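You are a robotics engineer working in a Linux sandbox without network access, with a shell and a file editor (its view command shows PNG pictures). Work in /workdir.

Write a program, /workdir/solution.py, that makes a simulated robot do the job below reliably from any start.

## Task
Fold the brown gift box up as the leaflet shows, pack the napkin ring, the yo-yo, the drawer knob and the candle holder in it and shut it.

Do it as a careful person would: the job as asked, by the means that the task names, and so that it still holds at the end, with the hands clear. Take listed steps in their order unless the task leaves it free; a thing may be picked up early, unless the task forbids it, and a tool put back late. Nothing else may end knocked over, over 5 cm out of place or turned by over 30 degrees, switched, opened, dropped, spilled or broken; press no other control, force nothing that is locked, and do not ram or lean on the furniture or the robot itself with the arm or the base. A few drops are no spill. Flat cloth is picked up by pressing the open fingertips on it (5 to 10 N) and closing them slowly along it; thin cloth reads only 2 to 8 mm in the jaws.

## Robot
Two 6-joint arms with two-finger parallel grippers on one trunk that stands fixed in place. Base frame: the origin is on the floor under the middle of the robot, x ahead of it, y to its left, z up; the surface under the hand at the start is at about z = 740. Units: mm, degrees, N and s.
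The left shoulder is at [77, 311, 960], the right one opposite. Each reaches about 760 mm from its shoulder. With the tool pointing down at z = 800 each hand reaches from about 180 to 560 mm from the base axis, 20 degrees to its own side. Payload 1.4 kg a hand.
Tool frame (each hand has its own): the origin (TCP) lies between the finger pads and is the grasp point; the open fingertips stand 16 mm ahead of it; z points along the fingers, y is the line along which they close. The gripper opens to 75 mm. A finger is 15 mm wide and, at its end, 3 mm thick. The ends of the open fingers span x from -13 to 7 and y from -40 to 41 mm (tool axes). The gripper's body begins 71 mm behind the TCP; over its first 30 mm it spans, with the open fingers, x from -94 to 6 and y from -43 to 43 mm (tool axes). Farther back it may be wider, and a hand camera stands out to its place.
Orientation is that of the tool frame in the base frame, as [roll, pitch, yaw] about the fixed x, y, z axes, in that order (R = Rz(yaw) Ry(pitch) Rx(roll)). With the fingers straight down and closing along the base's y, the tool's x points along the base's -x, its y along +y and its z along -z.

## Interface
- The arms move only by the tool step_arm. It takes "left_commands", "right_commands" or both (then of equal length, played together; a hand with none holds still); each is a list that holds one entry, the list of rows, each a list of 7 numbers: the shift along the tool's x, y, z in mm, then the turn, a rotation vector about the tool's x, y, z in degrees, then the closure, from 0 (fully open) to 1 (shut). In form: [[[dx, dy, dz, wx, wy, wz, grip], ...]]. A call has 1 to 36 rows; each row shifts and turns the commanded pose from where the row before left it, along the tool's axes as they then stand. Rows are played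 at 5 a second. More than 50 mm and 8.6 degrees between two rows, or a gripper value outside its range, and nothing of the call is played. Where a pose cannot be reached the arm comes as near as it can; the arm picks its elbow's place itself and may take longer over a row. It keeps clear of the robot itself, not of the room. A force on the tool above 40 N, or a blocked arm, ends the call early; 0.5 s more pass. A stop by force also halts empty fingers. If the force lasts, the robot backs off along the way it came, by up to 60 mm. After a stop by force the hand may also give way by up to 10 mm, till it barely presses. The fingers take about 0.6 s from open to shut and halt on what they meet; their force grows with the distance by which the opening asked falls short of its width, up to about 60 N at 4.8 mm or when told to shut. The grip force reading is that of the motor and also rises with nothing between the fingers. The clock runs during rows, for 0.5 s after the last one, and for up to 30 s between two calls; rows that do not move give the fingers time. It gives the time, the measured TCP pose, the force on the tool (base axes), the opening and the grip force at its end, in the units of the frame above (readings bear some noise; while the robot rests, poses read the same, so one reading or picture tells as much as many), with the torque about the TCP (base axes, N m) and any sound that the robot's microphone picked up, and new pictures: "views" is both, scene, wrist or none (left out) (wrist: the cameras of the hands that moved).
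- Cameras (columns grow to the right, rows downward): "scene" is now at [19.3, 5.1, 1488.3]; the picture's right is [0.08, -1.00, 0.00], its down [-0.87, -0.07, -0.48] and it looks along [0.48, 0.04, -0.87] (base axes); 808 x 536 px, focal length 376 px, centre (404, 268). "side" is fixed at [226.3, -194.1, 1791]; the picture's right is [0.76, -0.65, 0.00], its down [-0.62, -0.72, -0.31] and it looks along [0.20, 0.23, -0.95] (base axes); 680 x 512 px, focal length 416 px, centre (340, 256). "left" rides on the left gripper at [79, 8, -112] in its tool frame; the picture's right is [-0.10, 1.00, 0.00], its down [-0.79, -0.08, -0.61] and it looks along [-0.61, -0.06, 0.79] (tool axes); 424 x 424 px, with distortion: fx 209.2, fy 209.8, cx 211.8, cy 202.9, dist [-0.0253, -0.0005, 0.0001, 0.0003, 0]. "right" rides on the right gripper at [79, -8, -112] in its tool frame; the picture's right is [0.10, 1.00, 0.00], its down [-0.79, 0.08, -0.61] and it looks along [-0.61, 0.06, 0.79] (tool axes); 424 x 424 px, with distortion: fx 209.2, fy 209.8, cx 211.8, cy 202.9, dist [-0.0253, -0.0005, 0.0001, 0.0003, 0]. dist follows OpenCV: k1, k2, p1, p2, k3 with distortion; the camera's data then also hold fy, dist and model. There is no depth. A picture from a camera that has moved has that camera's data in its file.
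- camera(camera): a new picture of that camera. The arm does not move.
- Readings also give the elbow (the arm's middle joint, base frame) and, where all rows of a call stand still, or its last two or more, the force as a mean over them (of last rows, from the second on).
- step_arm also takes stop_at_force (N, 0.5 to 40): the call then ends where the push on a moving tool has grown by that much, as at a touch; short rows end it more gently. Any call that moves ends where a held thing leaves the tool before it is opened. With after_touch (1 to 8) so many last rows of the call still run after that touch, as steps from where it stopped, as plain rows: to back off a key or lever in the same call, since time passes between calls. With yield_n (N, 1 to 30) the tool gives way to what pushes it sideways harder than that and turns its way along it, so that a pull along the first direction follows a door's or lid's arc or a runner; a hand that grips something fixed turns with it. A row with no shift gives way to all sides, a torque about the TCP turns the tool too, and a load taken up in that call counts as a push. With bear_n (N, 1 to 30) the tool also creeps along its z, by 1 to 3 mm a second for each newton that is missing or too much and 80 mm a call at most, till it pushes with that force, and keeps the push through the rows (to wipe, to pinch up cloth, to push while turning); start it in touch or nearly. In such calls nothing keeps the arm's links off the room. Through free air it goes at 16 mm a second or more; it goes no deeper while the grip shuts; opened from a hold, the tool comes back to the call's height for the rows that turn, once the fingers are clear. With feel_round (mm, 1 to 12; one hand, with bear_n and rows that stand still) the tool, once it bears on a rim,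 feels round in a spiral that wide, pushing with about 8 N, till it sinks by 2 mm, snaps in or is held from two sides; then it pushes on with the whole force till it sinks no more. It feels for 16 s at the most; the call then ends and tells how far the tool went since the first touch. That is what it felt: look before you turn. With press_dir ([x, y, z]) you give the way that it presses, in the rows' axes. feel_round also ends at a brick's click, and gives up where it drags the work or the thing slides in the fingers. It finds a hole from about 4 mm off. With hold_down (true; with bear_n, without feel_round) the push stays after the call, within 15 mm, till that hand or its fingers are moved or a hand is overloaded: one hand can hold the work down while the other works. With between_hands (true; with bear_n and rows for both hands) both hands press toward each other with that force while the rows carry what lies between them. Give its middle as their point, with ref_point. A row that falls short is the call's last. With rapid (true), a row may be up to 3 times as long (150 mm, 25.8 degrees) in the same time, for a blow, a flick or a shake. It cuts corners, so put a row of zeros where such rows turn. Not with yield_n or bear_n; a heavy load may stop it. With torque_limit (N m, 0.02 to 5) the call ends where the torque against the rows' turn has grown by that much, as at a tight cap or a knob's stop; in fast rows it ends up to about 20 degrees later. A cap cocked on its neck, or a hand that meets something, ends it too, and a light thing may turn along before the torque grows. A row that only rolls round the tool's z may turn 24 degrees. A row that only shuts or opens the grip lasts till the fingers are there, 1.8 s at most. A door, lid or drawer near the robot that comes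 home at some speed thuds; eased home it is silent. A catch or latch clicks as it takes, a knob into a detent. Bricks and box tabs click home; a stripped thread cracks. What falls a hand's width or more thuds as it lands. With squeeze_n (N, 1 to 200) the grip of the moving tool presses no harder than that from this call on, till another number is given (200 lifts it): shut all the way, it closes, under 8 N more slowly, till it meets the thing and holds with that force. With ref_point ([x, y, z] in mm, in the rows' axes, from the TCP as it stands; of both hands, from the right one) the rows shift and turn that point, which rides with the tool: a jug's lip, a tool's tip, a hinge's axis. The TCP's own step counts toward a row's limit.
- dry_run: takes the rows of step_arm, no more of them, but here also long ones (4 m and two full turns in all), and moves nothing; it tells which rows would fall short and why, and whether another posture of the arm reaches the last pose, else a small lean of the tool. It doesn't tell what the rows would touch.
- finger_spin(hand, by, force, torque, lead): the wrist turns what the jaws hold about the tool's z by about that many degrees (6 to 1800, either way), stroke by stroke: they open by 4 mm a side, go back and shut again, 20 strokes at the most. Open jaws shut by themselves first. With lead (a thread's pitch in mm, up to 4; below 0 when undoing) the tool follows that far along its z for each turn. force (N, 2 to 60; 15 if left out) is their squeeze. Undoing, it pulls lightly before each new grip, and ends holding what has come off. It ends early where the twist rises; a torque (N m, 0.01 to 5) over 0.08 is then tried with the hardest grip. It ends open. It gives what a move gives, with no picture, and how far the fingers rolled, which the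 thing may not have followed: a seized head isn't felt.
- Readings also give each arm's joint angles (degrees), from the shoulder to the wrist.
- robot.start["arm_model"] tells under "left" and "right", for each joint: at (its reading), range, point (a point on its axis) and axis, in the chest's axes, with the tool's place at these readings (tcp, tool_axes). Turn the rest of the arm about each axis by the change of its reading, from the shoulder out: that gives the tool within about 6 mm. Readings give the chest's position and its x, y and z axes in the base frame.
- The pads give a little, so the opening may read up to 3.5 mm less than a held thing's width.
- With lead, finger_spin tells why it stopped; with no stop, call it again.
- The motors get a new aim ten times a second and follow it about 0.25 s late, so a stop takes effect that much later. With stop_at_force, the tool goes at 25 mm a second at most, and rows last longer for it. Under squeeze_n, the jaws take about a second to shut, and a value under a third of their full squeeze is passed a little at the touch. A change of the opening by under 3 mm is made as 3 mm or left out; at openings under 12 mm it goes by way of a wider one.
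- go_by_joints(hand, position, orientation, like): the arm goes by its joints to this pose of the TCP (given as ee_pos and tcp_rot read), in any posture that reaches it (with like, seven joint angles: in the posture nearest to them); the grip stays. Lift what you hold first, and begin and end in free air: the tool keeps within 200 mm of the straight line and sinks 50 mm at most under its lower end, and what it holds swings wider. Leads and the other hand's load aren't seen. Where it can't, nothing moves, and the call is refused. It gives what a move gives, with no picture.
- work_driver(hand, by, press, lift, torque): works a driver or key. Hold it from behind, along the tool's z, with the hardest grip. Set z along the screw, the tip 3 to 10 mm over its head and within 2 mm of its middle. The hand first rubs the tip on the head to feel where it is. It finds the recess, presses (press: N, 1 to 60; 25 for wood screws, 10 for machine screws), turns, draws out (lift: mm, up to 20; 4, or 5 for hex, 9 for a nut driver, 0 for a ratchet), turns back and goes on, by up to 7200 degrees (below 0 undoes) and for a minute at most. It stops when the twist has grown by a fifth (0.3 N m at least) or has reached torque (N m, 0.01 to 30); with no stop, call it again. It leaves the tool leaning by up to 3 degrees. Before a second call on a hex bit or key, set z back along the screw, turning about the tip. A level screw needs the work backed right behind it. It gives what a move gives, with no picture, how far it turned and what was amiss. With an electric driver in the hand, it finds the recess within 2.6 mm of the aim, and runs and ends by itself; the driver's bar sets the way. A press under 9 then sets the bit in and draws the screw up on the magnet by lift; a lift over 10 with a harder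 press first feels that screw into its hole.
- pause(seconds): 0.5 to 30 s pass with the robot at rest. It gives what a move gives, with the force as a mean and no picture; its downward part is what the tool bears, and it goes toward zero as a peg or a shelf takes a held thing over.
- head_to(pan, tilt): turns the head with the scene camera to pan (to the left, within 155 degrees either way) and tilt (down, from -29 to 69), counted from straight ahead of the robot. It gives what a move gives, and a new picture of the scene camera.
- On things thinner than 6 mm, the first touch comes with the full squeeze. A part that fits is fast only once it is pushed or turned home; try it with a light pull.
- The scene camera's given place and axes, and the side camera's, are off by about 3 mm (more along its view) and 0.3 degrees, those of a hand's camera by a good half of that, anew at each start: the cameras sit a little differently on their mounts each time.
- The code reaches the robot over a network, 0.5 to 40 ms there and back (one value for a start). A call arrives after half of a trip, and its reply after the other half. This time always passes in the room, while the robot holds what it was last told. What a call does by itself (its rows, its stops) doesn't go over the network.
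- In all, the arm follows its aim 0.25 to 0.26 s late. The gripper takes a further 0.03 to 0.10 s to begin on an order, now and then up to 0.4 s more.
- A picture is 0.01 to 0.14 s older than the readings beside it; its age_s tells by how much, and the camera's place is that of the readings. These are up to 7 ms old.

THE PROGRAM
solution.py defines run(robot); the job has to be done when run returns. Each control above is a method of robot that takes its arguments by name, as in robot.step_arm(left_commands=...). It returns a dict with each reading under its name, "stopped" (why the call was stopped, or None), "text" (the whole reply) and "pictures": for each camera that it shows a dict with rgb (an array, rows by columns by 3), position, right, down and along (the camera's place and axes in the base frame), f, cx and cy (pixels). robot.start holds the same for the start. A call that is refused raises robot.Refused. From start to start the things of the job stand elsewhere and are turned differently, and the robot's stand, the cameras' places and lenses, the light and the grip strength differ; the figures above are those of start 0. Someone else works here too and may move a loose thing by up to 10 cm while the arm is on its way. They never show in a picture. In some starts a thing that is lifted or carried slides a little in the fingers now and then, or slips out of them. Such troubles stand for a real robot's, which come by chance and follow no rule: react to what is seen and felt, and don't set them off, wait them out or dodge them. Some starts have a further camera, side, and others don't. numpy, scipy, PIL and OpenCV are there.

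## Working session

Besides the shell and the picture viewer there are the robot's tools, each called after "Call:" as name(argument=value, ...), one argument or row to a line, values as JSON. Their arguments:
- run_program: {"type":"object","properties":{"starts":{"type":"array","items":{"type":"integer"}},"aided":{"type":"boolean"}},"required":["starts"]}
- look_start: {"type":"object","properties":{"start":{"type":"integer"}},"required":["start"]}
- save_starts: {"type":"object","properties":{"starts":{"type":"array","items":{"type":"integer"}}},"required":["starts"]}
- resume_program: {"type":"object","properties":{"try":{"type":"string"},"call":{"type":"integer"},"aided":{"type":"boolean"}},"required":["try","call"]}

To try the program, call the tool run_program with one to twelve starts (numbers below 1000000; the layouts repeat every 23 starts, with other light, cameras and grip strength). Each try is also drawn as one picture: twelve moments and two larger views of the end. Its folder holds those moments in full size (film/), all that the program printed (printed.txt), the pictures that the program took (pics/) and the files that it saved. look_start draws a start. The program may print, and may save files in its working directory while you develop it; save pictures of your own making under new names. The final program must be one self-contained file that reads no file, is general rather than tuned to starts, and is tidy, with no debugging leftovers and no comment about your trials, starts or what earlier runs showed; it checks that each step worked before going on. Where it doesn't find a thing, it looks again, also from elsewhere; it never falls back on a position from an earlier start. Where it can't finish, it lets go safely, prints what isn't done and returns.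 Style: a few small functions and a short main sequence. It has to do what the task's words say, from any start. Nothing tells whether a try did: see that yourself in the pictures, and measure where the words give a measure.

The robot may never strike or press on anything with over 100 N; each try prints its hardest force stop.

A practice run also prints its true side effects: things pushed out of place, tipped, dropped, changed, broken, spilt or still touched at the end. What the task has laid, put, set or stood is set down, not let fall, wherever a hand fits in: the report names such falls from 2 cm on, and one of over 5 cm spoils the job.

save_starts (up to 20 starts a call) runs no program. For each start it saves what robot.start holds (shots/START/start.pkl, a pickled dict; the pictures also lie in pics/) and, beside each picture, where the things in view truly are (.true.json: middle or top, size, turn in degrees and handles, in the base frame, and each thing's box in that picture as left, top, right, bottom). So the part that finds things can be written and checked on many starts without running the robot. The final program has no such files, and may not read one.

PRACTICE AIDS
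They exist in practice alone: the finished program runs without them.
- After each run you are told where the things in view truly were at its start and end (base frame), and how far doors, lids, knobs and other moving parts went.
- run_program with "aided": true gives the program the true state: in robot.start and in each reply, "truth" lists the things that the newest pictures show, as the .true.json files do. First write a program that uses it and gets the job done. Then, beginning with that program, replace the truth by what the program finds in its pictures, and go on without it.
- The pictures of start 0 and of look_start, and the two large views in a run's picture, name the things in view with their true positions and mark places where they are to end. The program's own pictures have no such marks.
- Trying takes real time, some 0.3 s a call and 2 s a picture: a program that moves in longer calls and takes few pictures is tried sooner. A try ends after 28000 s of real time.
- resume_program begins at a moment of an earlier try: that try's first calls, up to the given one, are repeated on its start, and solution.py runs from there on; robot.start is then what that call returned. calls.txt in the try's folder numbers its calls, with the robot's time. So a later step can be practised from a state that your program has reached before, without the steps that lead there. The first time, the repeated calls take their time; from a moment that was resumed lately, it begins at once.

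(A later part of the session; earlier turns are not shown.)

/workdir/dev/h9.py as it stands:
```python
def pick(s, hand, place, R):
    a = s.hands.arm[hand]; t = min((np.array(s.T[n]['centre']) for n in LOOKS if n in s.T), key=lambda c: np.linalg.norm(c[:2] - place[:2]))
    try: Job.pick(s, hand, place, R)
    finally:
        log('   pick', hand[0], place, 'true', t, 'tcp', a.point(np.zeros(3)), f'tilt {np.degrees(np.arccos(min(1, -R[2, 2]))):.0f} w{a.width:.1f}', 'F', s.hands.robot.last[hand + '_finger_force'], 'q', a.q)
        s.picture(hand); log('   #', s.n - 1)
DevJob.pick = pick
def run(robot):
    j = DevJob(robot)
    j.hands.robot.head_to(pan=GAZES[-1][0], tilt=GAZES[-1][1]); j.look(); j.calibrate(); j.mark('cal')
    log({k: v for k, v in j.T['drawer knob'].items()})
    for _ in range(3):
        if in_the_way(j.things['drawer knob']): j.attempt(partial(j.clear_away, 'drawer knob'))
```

```bash
cd /workdir && cat $(ls -d runs/* | tail -1)/log.txt | cut -c1-200
```

```text
   #1 [ 427. -235.   85.] (0.1 -0.1 -0.0) [DK NR Y CH]
0s c54 clear_away drawer knob
   sight [ 691. -321.  740.] -> [ 674. -301.  740.] shift [3. 7. 0.] # 2
   height r 6.2
   sight [ 674. -301.  740.] -> [ 684. -294.  740.] shift [3. 7. 6.] # 3
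109 r pick<pick [ -38. -269.   22.] e [-0.  0.  0.] F [1. 2. 2.] w33.7 
   pick r [ 692. -295.  740.] true [ 695. -328.  753.] tcp [ 692. -295.  762.] tilt 47 w33.7 F 27.5 q [-2. 65. 66.  2. 91.  3.]
   # 4
110 r move_thing<park [ -39. -274.   66.] e [-1. -6.  2.] F [ 0.  1. -1.] w33.7 
   hover error r [ 2.  3. -6.]
120 r put<move_thing [-204. -103.   26.] e [-2. -3.  5.] F [1. 2. 7.] w33.7 
122 r put<move_thing [-203.  -99.   18.] e [-1.  0. -3.] F [0. 0. 1.] w45.5 
   #5 [ 427. -235.   85.] (0.2 0.0 0.0) [DK NR Y CH]
```

```bash
cd /workdir && cat fin.sh && ./fin.sh && wc solution.py && diff solution.py dev/final_v4.py; cp solution.py dev/final_v5.py
```

```text
#!/bin/bash
cd /workdir; cat src/[a-d]_*.py > solution.py; python3 -m py_compile solution.py
 1281  8052 64657 solution.py
449c449
<         self.position, self.axes = p + shift + R @ MOUNT[hand][0], R @ MOUNT[hand][1]
---
>         self.position, self.axes = p + np.r_[shift[:2], 0] + R @ MOUNT[hand][0], R @ MOUNT[hand][1]
482c482
<         return picture.mount(arm.hand, q + errors[:6], np.r_[errors[6:], 0])
---
>         return picture.mount(arm.hand, q + errors[:6], errors[6:])
719c719
< GRIPS = [(0, 0), (0, 30), (0, -30), *((tilt, 0) for tilt in (10, 20, -10, -20, 30, 40, 47))]  # the tool's lean and turn
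---
> GRIPS = [(0, 0), (0, 30), (0, -30), *((tilt, 0) for tilt in (10, 20, -10, -20, 30, 40))]  # the tool's lean and turn
1099,1102c1099,1102
<         nearest = min(seen.values(), key=lambda each: np.linalg.norm(each - place), default=np.inf)
<         if np.linalg.norm(nearest - place) > 40:
<             raise Failed("a thing is no longer where it was")
<         return nearest
---
>         for each in seen.values():
>             if np.linalg.norm(each - place) < 25:
>                 return each
>         raise Failed("a thing is no longer where it was")
1149,1159c1149,1152
<         arm, height = self.hands.arm[hand], 64 if self.folds["left side"] < 45 else 115
<         goal, tilt, turn = arm.choose(plan, [(spot, *grip) for grip in GRIPS for spot in spots])
<         R, usual_shift = lean(start, tilt, turn), arm.shift.copy()
<         start = self.sight(hand, start, R)
<         try:
<             if tilt >= 20:  # a slanting view needs the hand's true height, and even then shows a thing a little too near
<                 self.hold(hand, Way(start + tilt / 10 * Z, R, 75), 5)
<                 start = self.sight(hand, start, R) + R[:, 2] * (11, 11, 0)
<             self.move_thing(hand, start, R, [], goal, lean(goal, tilt, turn), height)
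<         finally:
<             arm.shift = usual_shift
---
>         goal, *grip = self.hands.arm[hand].choose(plan, [(spot, *grip) for grip in GRIPS for spot in spots])
>         height = 64 if self.folds["left side"] < 45 else 115
>         R = lean(start, *grip)
>         self.move_thing(hand, self.sight(hand, start, R), R, [], goal, lean(goal, *grip), height)
```

```bash
cd /workdir && cat solution.py | head -c 29000
```

```text
"""Fold a mailer box from its flat blank, pack four things in it and shut it.

Millimetres, degrees and newtons throughout. The box's own frame has its origin under the
middle of the floor, y toward the lid and z up.
"""
import re
from collections import namedtuple
from contextlib import suppress
from functools import lru_cache, partial

import cv2
import numpy as np
from scipy.ndimage import median_filter
from scipy.optimize import least_squares, linear_sum_assignment
from scipy.spatial.transform import Rotation


class Failed(Exception):
    """A step did not work and could not be put right."""


# ---------------------------------------------------------------- geometry

TABLE = 740.0
X, Y, Z = np.eye(3)
SIDE = {"left": 1, "right": -1}
OTHER = {"left": "right", "right": "left"}


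def cs(angle):
    return np.array([np.cos(np.radians(angle)), np.sin(np.radians(angle))])


def azimuth(v):
    return np.degrees(np.arctan2(v[1], v[0]))


def wrap(angle):
    return (angle + 180) % 360 - 180


def rot(axis, angle):
    (x, y, z), (c, s) = axis, cs(angle)
    return c * np.eye(3) + s * np.array([[0, -z, y], [z, 0, -x], [-y, x, 0]]) + (1 - c) * np.outer(axis, axis)


def rotvec(R):
    return Rotation.from_matrix(R).as_rotvec(degrees=True)


def matrix(v):
    return Rotation.from_rotvec(v, degrees=True).as_matrix()


def tool(heading, toward=0, tilt=0):
    """The tool pointing down with its camera toward one azimuth, then leant toward another."""
    return rot(np.r_[cs(toward + 90), 0], tilt) @ rot(Z, heading) @ np.diag([1.0, -1, -1])


TIP = np.array([0, 0, 16.0])

# The point `tip` of the tool is at `at`, the jaws are `gap` apart and the tool exerts `push`.
Way = namedtuple("Way", "at R gap push tip", defaults=(0, np.zeros(3), TIP))


def backed(way, distance):
    return way._replace(at=way.at - distance * way.R[:, 2])


class Frame:
    """A frame on the table; a mirrored one turns the right hand's moves into the left hand's."""

    def __init__(self, x, y, yaw, mirror=1):
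        self.origin, self.yaw, self.mirror = np.array([x, y, TABLE]), yaw, mirror
        self.R = rot(Z, yaw) * (1, mirror, 1)

    def at(self, x, y, z=0):
        return self.origin + self.R @ (x, y, z)

    def local(self, point):
        return (point - self.origin) @ self.R

    def near(self, other, slack):
        return np.linalg.norm(other.origin - self.origin) < slack and abs(wrap(other.yaw - self.yaw)) < slack / 3

    def sub(self, x, y, yaw=0, mirror=1):
        return Frame(*self.at(x, y)[:2], self.yaw + self.mirror * yaw, self.mirror * mirror)

    def side(self, hand):
        """This frame, with its x toward the given hand."""
        return self if hand == "right" else self.sub(0, 0, 180, -1)

    def way(self, at, R, gap=0, push=(0, 0, 0), tip=TIP):
        flip = (1, self.mirror, 1)
        return Way(self.at(*at), self.R @ R * flip, gap, self.R @ push, np.multiply(tip, flip))


# ---------------------------------------------------------------- the arms

JOINT_RANGE = np.array([[-148, -88, 14, -88, 2, -118], [173, 118, 175, 88, 178, 118]])
STIFFNESS = np.array([80, 80, 80, 17, 15, 15.0])  # N m / rad
FRICTION = np.array([0.3, 1.2, 0.95, 0.55, 0.7, 0.58])  # how far a joint trails its aim
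BACKLASH = np.array([0.25, 0.1, 0, 0.25, 0.2, 0.35])
FLEX = 0.12  # share of a joint's yielding that its reading does not show
HULL = np.array([(88, 0, -120, 30), (-84, 48, -61, 32), (-84, -48, -61, 32), (-19, 28, -47, 55), (-19, -28, -47, 55),
                 (-45, 0, -160, 50), (0, 0, 0, 42)])  # balls round the gripper
BODY = (147, 850)  # the robot's base lies behind this x and below this z


def forward(hand, q):
    s = SIDE[hand]
    R = rot(Z, -s * q[0])
    p = np.array([60, 300 * s, 960]) + R @ (20, 0, 0)
    for bend, link in ((q[1], (0, 0, 264)), (q[2] - 90, (245, 0, 60)), (q[3], (74, 0, 0))):
        R = R @ rot(Y, bend)
        p = p + R @ link
    R = R @ rot(Z, s * (q[4] - 90)) @ rot(X, -s * q[5])
    return p + R @ (166.3, 0, -44), R @ rot(Y, 90)


def inverse(hand, p, R):
    s = SIDE[hand]
    wrist = p - R @ (44, 0, 166.3) - (60, 300 * s, 960)
    L = rot(Z, -azimuth(wrist)) @ R
    swing, pitch = np.degrees(np.arcsin(L[1, 2])), azimuth((L[0, 2], -L[2, 2]))
    M = (rot(Y, pitch) @ rot(Z, swing)).T @ L
    reach = np.array([np.hypot(*wrist[:2]) - 20, wrist[2]]) - 74 * cs(-pitch)
    a, b, c = 264, np.hypot(245, 60), np.hypot(*reach)
    shoulder, elbow = np.degrees(np.arccos(np.clip(
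        [(a * a + c * c - b * b) / (2 * a * c), (a * a + b * b - c * c) / (2 * a * b)], -1, 1)))
    q2, q3 = 90 - azimuth(reach) - shoulder, 180 + azimuth((245, 60)) - elbow
    return np.array([-s * azimuth(wrist), q2, q3, pitch + 90 - q2 - q3, 90 + s * swing,
                     -s * azimuth((-M[2, 0], M[1, 0]))])


def sag(q):
    """How far the joints bend under the arm's weight beyond what they read."""
    upper, fore, wrist = cs(q[1])[1], cs(q[1] + q[2] - 103.8)[0], cs(q[1] + q[2] + q[3] - 90)[0]
    return np.array([0, 0.5 * upper + 0.35 * fore + 0.1 * wrist, 0.3 * fore + 0.09 * wrist, 0.7 * wrist, 0, 0])


def yielding(hand, q, way):
    """How far each joint's aim must lead for the tool to exert way.push."""
    if not way.push.any():
        return np.zeros(6)
    points = np.array([p + R @ way.tip for p, R in (forward(hand, q + d) for d in np.eye(7, 6) * 0.01)])
    return np.degrees((points[:6] - points[6]) @ way.push / 1000 / np.radians(0.01) / STIFFNESS)


class Arm:
    """Turns true poses of one tool into rows that allow for the joints' offsets, friction and softness."""

    def __init__(self, hand, reading):
        self.hand, self.offset, self.shift, self.views = hand, np.zeros(6), np.zeros(3), []
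        self.sense = np.zeros(6)
        self.read(reading)
        self.restart(self.width)

    def read(self, reading):
        R = Rotation.from_euler("xyz", reading[self.hand + "_tcp_rot"], degrees=True).as_matrix()
        self.q = inverse(self.hand, np.array(reading[self.hand + "_ee_pos"]), R)
        self.width = reading[self.hand + "_gripper_width"]
        self.holding = self.width > 15 and reading[self.hand + "_finger_force"] > 5

    def restart(self, gap):
        """Go on from where the arm is read, which is now its aim."""
        self.aim, self.lead = self.q, np.zeros(6)
        self.settle()
        self.way = Way(self.point(), self.pose()[1], gap)

    def bent(self):
        """The true joint angles, but for their offsets."""
        return self.q + sag(self.q) - BACKLASH * self.sense - FLEX * self.lead

    def pose(self):
        p, R = forward(self.hand, self.bent() + self.offset)
        return p + self.shift, R

    def point(self, tip=TIP):
        p, R = self.pose()
        return p + R @ tip

    def error(self):
        return self.point(self.way.tip) - self.way.at

    def joints(self, way):
        q = inverse(self.hand, way.at - way.R @ way.tip - self.shift, way.R) - self.offset
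        return q - sag(q)

    def strain(self, ways):
        """How far, in degrees and halves of a millimetre, the worst of the ways intrudes on the margins of the arm's limits."""
        worst = 0
        for way in ways:
            q = self.joints(way)
            for q in (q, q + yielding(self.hand, q, way)):
                p, R = forward(self.hand, q)
                body = np.hypot(*np.maximum((p + HULL[:, :3] @ R.T)[:, ::2] - BODY, 0).T) - HULL[:, 3]
                room = np.r_[q - JOINT_RANGE[0] - (0, 0, 8, 0, 0, 0), JOINT_RANGE[1] - q, body / 2]
                worst = max(worst, np.linalg.norm(np.maximum(10 - room, 0)))
        return worst

    def choose(self, plan, options):
        """The first option whose ways plan(option) are well within reach, else the one that comes nearest."""
        return min(options, key=lambda option: self.strain(plan(option)))

    def settle(self):
        """Let the next move begin from where the freely hanging arm has come to rest."""
        self.goal = self.q - BACKLASH * self.sense

    def rows(self, way):
        q = self.joints(way)
        self.sense = np.clip(self.sense + (q - self.goal) / 0.15, -1, 1)
        self.goal, self.way, self.lead = q, way, yielding(self.hand, q, way)
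        p0, R0 = forward(self.hand, self.aim)
        q = q + (1 + FLEX) * self.lead + (FRICTION + BACKLASH) * self.sense
        self.aim = np.clip(q, JOINT_RANGE[0] + 1, JOINT_RANGE[1] - 1)
        p1, R1 = forward(self.hand, self.aim)
        shift, turn = p1 - p0, rotvec(R0.T @ R1)
        n = int(max(np.linalg.norm(shift) / 49, np.linalg.norm(turn) / 8.4)) + 1
        grip = float(np.clip(1 - way.gap / 75, 0, 1))
        return [[*map(float, shift @ R0 @ matrix(turn * k / n) / n), *map(float, turn / n), grip] for k in range(n)]

    def steps(self, ways, speed):
        """The ways cut into steps of one row each."""
        last, out = self.way, []
        for way in ways:
            start, turn = last.at + last.R @ (way.tip - last.tip), rotvec(last.R.T @ way.R)
            n = int(max(np.linalg.norm(way.at - start) / speed, np.linalg.norm(turn) / min(speed / 2.5, 7),
                        np.linalg.norm(way.push - last.push) / 3)) + 1
            out += [Way(start + (way.at - start) * u, last.R @ matrix(turn * u), way.gap,
                        last.push + (way.push - last.push) * u, way.tip) for u in np.arange(1, n + 1) / n]
            last = way
        return out


class Hands:
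    """Moves the two arms along ways."""

    def __init__(self, robot):
        self.robot, self.arm = robot, {hand: Arm(hand, robot.start) for hand in SIDE}
        self.heard, self.lost = "", set()

    def read(self, reply):
        self.heard += reply["text"]
        for arm in self.arm.values():
            arm.read(reply)

    def play(self, ways, speed=35, wait=2, **limits):
        """Take one hand or both along their ways, at so many millimetres a row."""
        steps = {hand: self.arm[hand].steps(ways[hand], speed) for hand in ways}
        rows = {hand: [row for step in steps[hand] for row in self.arm[hand].rows(step)] for hand in ways}
        count = max(map(len, rows.values())) + wait
        for each in rows.values():
            each += [[0] * 6 + each[-1][6:]] * (count - len(each))
        for k in range(0, count, 36):
            reply = self.robot.step_arm(**{hand + "_commands": [rows[hand][k:k + 36]] for hand in rows}, **limits)
            self.read(reply)
            if reply["stopped"] or "out of reach" in reply["text"]:
                goals = {hand: self.arm[hand].way for hand in (SIDE if reply["stopped"] else ways)}
                for hand, goal in goals.items():
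                    self.arm[hand].restart(goal.gap)
                    self.lost.add(hand)
                emptied = re.search(r"row (\d+) \((\w+) hand\): the held thing left", reply["text"])
                if not emptied or goals[emptied[2]].gap == 0:
                    raise Failed("an arm was stopped")
                done = k + int(emptied[1]) - 1  # the open jaws only brushed the card
                return self.play({hand: steps.get(hand, [])[done:] + [goals[hand]] for hand in goals}, speed, wait, **limits)

    def move(self, hand, ways, speed=35, wait=2, **limits):
        self.play({hand: ways}, speed, wait, **limits)

    def hover(self, hand, way, speed=35):
        """Go to a way in free air, exactly."""
        arm = self.arm[hand]
        self.move(hand, [way], speed)
        if np.linalg.norm(arm.error()) > 2:
            arm.settle()
            self.move(hand, [way])

    def touch(self, hand, way, force):
        """Come down on a surface and press on it; this tells the tool's true height."""
        arm, pressing = self.arm[hand], way._replace(push=-force * Z)
        self.move(hand, [way._replace(at=way.at - 2 * Z), pressing._replace(at=way.at - 2 * Z)], 4)
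        error = way.at[2] - arm.point(way.tip)[2]
        if abs(error) > 12:
            raise Failed(f"the {hand} hand did not come down where it should")
        arm.shift[2] += error
        arm.way, arm.goal = pressing, arm.joints(way)

    def crank(self, hand, path, start, end):
        """Follow path(angle, force) round a hinge, just ahead of the finger and as hard as it takes to keep up."""
        arm, aims, force, inward = self.arm[hand], [start], 3, np.zeros(3)
        points = {angle: path(angle, 0).at for angle in range(start, end + 1)}
        while len(aims) < 45 and aims.count(end) < 3 and aims.count(aims[-1]) < 12:
            tip = arm.point()
            reached = min(points, key=lambda angle: np.linalg.norm(points[angle] - tip))
            force = np.clip(force + 0.11 * (aims[-1] - reached), 1, 12)
            inward = 0.7 * inward + 0.25 * (points[reached] - tip)
            aims.append(np.clip(reached + 9, aims[-1], end))
            way = path(aims[-1], force)
            self.move(hand, [way._replace(push=way.push + inward)], 3, wait=1)
        return force

    def steer(self, ways, most=8):
        """Follow the ways against a load, adding to their push whatever it takes to stay on them."""
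        extra = {hand: np.zeros(3) for hand in ways}
        for step in zip(*ways.values()):
            for _ in range(4):
                self.play({hand: [way._replace(push=way.push + extra[hand])] for hand, way in zip(ways, step)}, 5, 1)
                for hand in ways:
                    extra[hand] -= 0.18 * self.arm[hand].error()
                    extra[hand] *= most / max(np.linalg.norm(extra[hand]), most)
                if all(np.linalg.norm(self.arm[hand].error()) < 3 for hand in ways):
                    break

    def bear(self, hand, way, force):
        """Set a fingertip down on a narrow place and press on it."""
        self.travel(hand, way._replace(at=way.at + 20 * Z), 100)
        self.steer({hand: [way._replace(at=way.at + 6 * Z), way._replace(push=-6 * Z)]})
        self.move(hand, [way._replace(push=-force * Z)])

    def rise(self, hand, height=75):
        """Stop pushing and go straight up to a height above the table."""
        arm = self.arm[hand]
        free = arm.way._replace(push=np.zeros(3))
        if free.at[2] < TABLE + height - 1 or arm.way.push.any():
            self.move(hand, [free, free._replace(at=np.r_[free.at[:2], max(TABLE + height, free.at[2])])], 15)

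    def travel(self, hand, way, height=75):
        """Go up, over to above the way, and down to it."""
        self.rise(hand, height)
        if way.at[2] < TABLE + height:
            self.move(hand, [way._replace(at=np.r_[way.at[:2], TABLE + height])], wait=0)
        self.hover(hand, way, 20)

    def let_go(self, hand, gap=30):
        """Stop pushing, open the jaws and draw them back along the fingers."""
        way = self.arm[hand].way._replace(push=np.zeros(3))
        self.move(hand, [way] * 5 + [way._replace(gap=gap)] * 4 + [backed(way._replace(gap=gap), 50)], 15, squeeze_n=200)

    def withdraw(self, hand, height=75):
        """Leave the work to the other hand and the cameras."""
        arm = self.arm[hand]
        away = Way(np.array([310, 420 * SIDE[hand], TABLE + 180]), tool(180), arm.way.gap)
        if np.linalg.norm(arm.way.at - away.at) > 1:
            self.rise(hand, height)
            self.move(hand, [away])
        if hand in self.lost:
            p, R = forward(hand, arm.aim)
            self.read(self.robot.go_by_joints(hand=hand, position=p.tolist(),
                                              orientation=Rotation.from_matrix(R).as_euler("xyz", degrees=True).tolist()))
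            self.lost.remove(hand)

    def clear(self):
        """Take both hands away, the one that holds the card last."""
        for hand in sorted(SIDE, key=lambda hand: self.arm[hand].way.push.any()):
            self.withdraw(hand)

    def recover(self):
        """After a mishap: let go of whatever is held, back off and take the hands away."""
        for _ in range(4):
            with suppress(Failed):
                for hand, arm in self.arm.items():
                    if arm.point()[2] < TABLE + 100:
                        self.let_go(hand, 70 if arm.way.gap else np.clip(arm.width + 12, 15, 75))
                return self.clear()
            for hand, arm in self.arm.items():
                with suppress(Failed):  # the robot's base may be in the way
                    self.move(hand, [arm.way._replace(at=arm.way.at + (25, 0, 35))])
        raise Failed("the hands cannot get clear")


# ---------------------------------------------------------------- the cameras

HALF_OUTLINE = [(70.5, 256.7), (82, 220), (87, 220), (87, 212.7), (124, 198.7), (124, 153.5), (121, 146.7),
                (113, 131.7), (100, 117.7), (95, 113.7), (95, 111.7), (125, 111.7), (135, 93), (135, 58.2),
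                (136.5, 58.2), (136.5, -58.2), (135, -58.2), (135, -96.5), (125.5, -116.3), (95, -116.3),
                (95, -106.5), (88.3, -106.5), (88.3, -113.5), (85.7, -155.3), (67, -155.3), (66, -158.6),
                (35, -158.6), (34, -155.3)]
OUTLINE = np.array(HALF_OUTLINE + [(-x, y) for x, y in HALF_OUTLINE[::-1]])
GAZES = [(-15, 58), (10, 58), (-3, 64)]
MOUNT = {hand: (np.array([79.2, 7.7 * s, -112.1]), rot(Z, 90 + 5.58 * s) @ rot(X, -37.78)) for hand, s in SIDE.items()}


def band(near, far, near_width, far_width):
    return [(near_width, near), (far_width, far), (-far_width, far), (-near_width, near)][::1 if far > near else -1]


# Each panel's parent and its corners, anticlockwise from one end of its hinge to the other.
PANELS = {"floor": (None, band(-61.5, 61.5, 91.5, 91.5)),
          "front wall": ("floor", band(-61.5, -106.5, 93, 93)),
          "wall top": ("front wall", band(-106.5, -113.5, 88.3, 88.3)),
          "inner wall": ("wall top", band(-113.5, -156, 88.3, 85.7)),
          "back wall": ("floor", band(61.5, 106.5, 93, 93)),
          "lid": ("back wall", band(106.5, 220, 87, 87)),
          "flap": ("lid", band(220, 256.7, 82, 70.5))}
PANELS.update({f"{hand} {name}": (parent.format(hand), [(-s * x, y) for x, y in corners[::-s]])
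               for hand, s in SIDE.items() for name, parent, corners in (
    ("side", "floor", [(91.5, -58.2), (136.5, -58.2), (136.5, 58.2), (91.5, 58.2)]),
    ("back ear", "{} side", [(135, 58.2), (135, 93), (125, 111.7), (95, 111.7), (95, 58.2)]),
    ("front ear", "{} side", [(95, -58.2), (95, -116.3), (125.5, -116.3), (135, -96.5), (135, -58.2)]),
    ("wing", "lid", [(87, 111), (100, 117.7), (113, 131.7), (124, 153.5), (124, 198.7), (87, 212.7)]))})


@lru_cache(4096)
def slab(name, *angles):
    """The corners of both faces of a panel, its own hinge and those of its parents being at these angles."""
    points = np.array([(x, y, z) for x, y in PANELS[name][1] for z in (0, 3.0)])
    for angle in angles:
        name, corners = PANELS[name]
        a, b = np.array([(*corners[0], 1.5), (*corners[-1], 1.5)])
        points = a + (points - a) @ rot((a - b) / np.linalg.norm(a - b), -angle)
    return points


def chain(name, folds):
    return (folds[name], *chain(PANELS[name][0], folds)) if PANELS[name][0] else ()


def ramp(value, low, high):
    return np.clip((value - low) / (high - low), 0, 1)


def border(polygon, step=4):
    """Points along the longer edges of a clockwise polygon, and the outward normals there."""
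    points, normals = [], []
    for a, b in zip(polygon, np.roll(polygon, -1, 0)):
        length = np.linalg.norm(b - a)
        if length >= 9:
            t = (b - a) / length
            for d in np.linspace(2.5, length - 2.5, max(2, int(length / step))):
                points.append([*(a + d * t), 0])
                normals.append([-t[1], t[0], 0])
    return np.array(points), np.array(normals)


class Picture:
    def __init__(self, data):
        self.data, self.position = data, np.array(data["position"], float)
        self.axes = Rotation.from_matrix(np.c_[data["right"], data["down"], data["along"]]).as_matrix()
        rgb = cv2.GaussianBlur(data["rgb"].astype("f4"), (0, 0), 0.7) + 4
        self.tan = np.log(rgb[..., 1] / rgb[..., 2]) + 0.25 * np.log(rgb[..., 1])
        self.colour = np.log(rgb) @ np.array([[1, 0, 0], [-1, 1, 1], [0, -1, 0]], "f4")  # red, yellow, light
        self.dark = cv2.dilate((rgb.max(2) < 70).astype("u1"), np.ones((5, 5)))

    def mount(self, hand, q, shift):
        """Place the camera on a hand whose true joint angles are q."""
        p, R = forward(hand, q)
        self.position, self.axes = p + shift + R @ MOUNT[hand][0], R @ MOUNT[hand][1]
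        return self

    def project(self, points):
        c, d = self.data, (points - self.position) @ self.axes
        xy = d[..., :2] / np.maximum(d[..., 2:], 1)
        r2 = np.minimum((xy * xy).sum(-1, keepdims=True), 4)
        k1, k2 = c.get("dist", (0, 0))[:2]
        return xy * (1 + r2 * (k1 + r2 * k2)) * (c["f"], c.get("fy", c["f"])) + (c["cx"], c["cy"])

    def outline(self, box, reach):
        """Points of the flat blank's rim, the pixels where the rim is seen near them, and its normals there."""
        points, normals = border(OUTLINE)
        points, normals = points @ box.R.T + box.origin, normals @ box.R.T
        points[:, 2] += 3 * (((self.position - points) * normals).sum(1) < 0)
        uv = self.project(points)
        n = (self.project(points + np.cross(normals, Z)) - uv)[:, ::-1] * (-1, 1)
        n *= (np.sign(((self.project(points + normals) - uv) * n).sum(1)) / np.linalg.norm(n, axis=1))[:, None]
        offsets = np.arange(-reach - 1, reach + 1.01, 0.25)
        grid = (uv[:, None] + offsets[:, None] * n[:, None] - 0.5).astype("f4")
        profile = cv2.remap(self.tan, grid, None, cv2.INTER_LINEAR)
        fall = profile[:, :-8] - profile[:, 8:]
        fall[cv2.remap(self.dark, grid, None, cv2.INTER_NEAREST, borderValue=1)[:, 4:-4] > 0] = 0
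        seen = fall.max(1) > 0.08
        return points[seen], (uv + offsets[4:-4][fall.argmax(1), None] * n)[seen], n[seen]

    def misfit(self, points, pixels, normals):
        return ((self.project(points) - pixels) * normals).sum(1)


def refine(arm, picture, box):
    """Refine the arm's joint offsets, and its shift against the head's view, by its hand's picture of the flat blank."""
    def mounted(picture, q, errors):
        return picture.mount(arm.hand, q + errors[:6], np.r_[errors[6:], 0])

    q, tries, spread = arm.bent(), [], np.r_[np.full(6, 2), 5, 3]
    for guess in [(0,) * 4] if arm.views else [(0,) * 4, (0, 1, -2, 3), (0, -1, 2, -2)]:
        errors = np.r_[arm.offset, arm.shift[:2]] + np.pad(guess, (0, 4))
        for reach in (30, 20, 12, 8, 5, 3, 3):
            rim = mounted(picture, q, errors).outline(box, reach)
            fit = least_squares(lambda e: np.r_[mounted(picture, q, e).misfit(*rim), e / spread / 1.5], errors,
                                loss="cauchy", f_scale=max(0.5, reach / 5), max_nfev=10)
            errors = fit.x
        tries.append(((abs(fit.fun) < 0.7).sum(), errors, rim))
    matched, errors, rim = max(tries, key=lambda each: each[0])
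    if matched > 60:
        arm.views.append((picture, q, rim))
        errors = least_squares(lambda e: np.concatenate([mounted(p, q, e).misfit(*rim) / 10 for p, q, rim in arm.views]
                                                        + [e / spread]), errors, loss="soft_l1", f_scale=2).x
        arm.offset, arm.shift[:2] = errors[:6], errors[6:]
        arm.way = Way(arm.point(), arm.pose()[1], arm.way.gap)


class TopView:
    """A picture redrawn as a map of a level plane, one pixel a millimetre, in colours relative to the table's."""

    def __init__(self, picture, low, high, height):
        self.low, self.eye, self.height = np.array(low, float), picture.position, TABLE + height
        x, y = np.meshgrid(np.arange(low[0], high[0]), np.arange(low[1], high[1]))
        pixels = picture.project(np.dstack([x, y, np.full(x.shape, self.height)])).astype("f4") - 0.5
        colour = cv2.remap(picture.colour, pixels, None, cv2.INTER_LINEAR)
        sample = colour[::5, ::5][colour[::5, ::5, 2] > 3.9]
        counts, edges = np.histogram(sample[:, 0] + sample[:, 1], 40, (0.14, 0.54))
        usual = edges[np.convolve(counts, np.hanning(9), "same").argmax()]
        self.colour = colour - np.median(sample[abs(sample[:, 0] + sample[:, 1] - usual) < 0.06], 0)
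        self.warm = self.colour[..., 0] + self.colour[..., 1]
        self.grey = np.maximum(ramp(-self.warm, 0.1, 0.2), colour[..., 2] < 1)

    def pixels(self, points):
        share = (self.eye[2] - self.height) / (self.eye[2] - points[..., 2:])
        return self.eye[:2] + (points - self.eye)[..., :2] * share - self.low

    def draw(self, box, folds):
        """How warm the box would look: 1 on level panels and more on steep ones."""
        canvas = np.zeros(self.warm.shape, "u1")
        for points in sorted((slab(name, *chain(name, folds)) for name in PANELS), key=lambda p: p[:, 2].mean()):
            hull = cv2.convexHull((16 * self.pixels(box.origin + points @ box.R.T)).astype("i4"))
            cv2.fillConvexPoly(canvas, hull, 100 + 25 * ramp(np.hypot(*(points[1] - points[0])[:2]), 1.2, 2.7), cv2.LINE_AA, 4)
        return canvas


class BoxView(TopView):
    """Finds the box by the card's colour."""

    def __init__(self, picture):
        super().__init__(picture, (80, -560), (880, 480), 3)
        card = ramp(self.warm / np.clip(np.median(self.warm[self.warm > 0.14]), 0.16, 0.35), 0.3, 0.7).astype("f4")
        core = cv2.erode(card, np.ones((7, 7))) * (self.warm < 0.45) + 1e-4
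        level = cv2.blur(self.warm * core, (71, 71)) / cv2.blur(core, (71, 71))
        self.card = card * (1 + 0.25 * ramp(self.warm - level, 0.005, 0.045))
        self.weight = (1 - 0.6 * self.grey).astype("f4")

    def agreement(self, box, folds):
        """The share of the box's outline that has card just inside it and none just outside."""
        shape = (self.draw(box, folds) > 50).astype("u1")
        inside, outside = (cv2.distanceTransform(s, cv2.DIST_L2, 3) for s in (shape, 1 - shape))
        inside, outside = self.card[(abs(inside - 5) < 1) & (self.grey < 0.5)], self.card[abs(outside - 5) < 1]
        return min(np.r_[inside > 0.5, 0].mean(), np.r_[outside < 0.6, 0].mean())

    def search(self, folds):
        """The pose anywhere on the table at which the box covers the most card."""
        card, found = ((np.minimum(self.card, 1) - 0.5) * self.weight ** 2).astype("f4"), []
        small = np.pad(cv2.resize(card, None, fx=0.25, fy=0.25, interpolation=cv2.INTER_AREA), 20)
        near = np.array([400, -50])
        for yaw in range(0, 360, 5):
            shape = (self.draw(Frame(*near, yaw), folds)[2::4, 2::4] > 50).astype("u1")
            x, y, w, h = cv2.boundingRect(shape)
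            _, best, _, corner = cv2.minMaxLoc(cv2.matchTemplate(small, shape[y:y + h, x:x + w].astype("f4"), cv2.TM_CCORR))
            found.append((best, *(near + 4 * (np.array(corner) - (x + 20, y + 20))), yaw))
        return Frame(*max(found)[1:])

    def find(self, box, folds, doubt):
        """The agreement, pose and folds of the box: near where it was last seen, else anywhere."""
        fits = [self.fit(box, folds, doubt)] if box else []
        if not fits or self.agreement(*fits[0]) < 0.93:
            fits.append(self.fit(self.search(folds), folds, doubt))
        return max(((self.agreement(*fit), *fit) for fit in fits), key=lambda each: each[0])

    def fit(self, box, folds, doubt):
        """The pose and the hinges' angles that explain the picture best; doubt tells how far each may be off."""
        x, y = (box.at(0, 50)[:2] - self.low).astype(int)
        part = np.s_[max(y - 260, 0):y + 260, max(x - 260, 0):x + 260]
        start, spread = np.array([0.0, 0, 0, *(folds[name] for name in doubt)]), np.array([50, 50, 20, *doubt.values()])

        def state(p):
            return box.sub(*p[:3]), {**folds, **dict(zip(doubt, p[3:]))}

        def misfit(p, blur):
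            error = (self.draw(*state(p))[part] / np.float32(100) - self.card[part]) * self.weight[part]
            error = cv2.resize(error, None, fx=0.5, fy=0.5, interpolation=cv2.INTER_AREA)
            return np.r_[cv2.GaussianBlur(error, (0, 0), blur / 2).ravel() / 2, (p - start) / spread]

        p = start.copy()
        for blur in (10, 10, 6, 6, 4, 3, 2, 2):
            for k in np.flatnonzero(spread[3:] > 20) + 3 if blur == 6 else ():
                p[k] = min(range(0, 121, 10), key=lambda a: (misfit(np.r_[p[:k], a, p[k + 1:]], 3) ** 2).sum())
            steps = np.diag(np.r_[0.5, 0.5, 0.2, np.ones(len(doubt))] * blur)
            slopes = np.array([misfit(p + d, blur) - misfit(p - d, blur) for d in steps]) / 2
            p = p - steps @ np.linalg.solve(slopes @ slopes.T, slopes @ misfit(p, blur))
        return state(p)


def disc(outer, inner=-1):
    r = np.hypot(*np.mgrid[-outer:outer + 1, -outer:outer + 1])
    kernel = ((inner < r) & (r <= outer)).astype("f4")
    return kernel / kernel.sum()


# A thing's height of middle; how its reddest, least yellow, darkest and lightest parts look against the tabl
```

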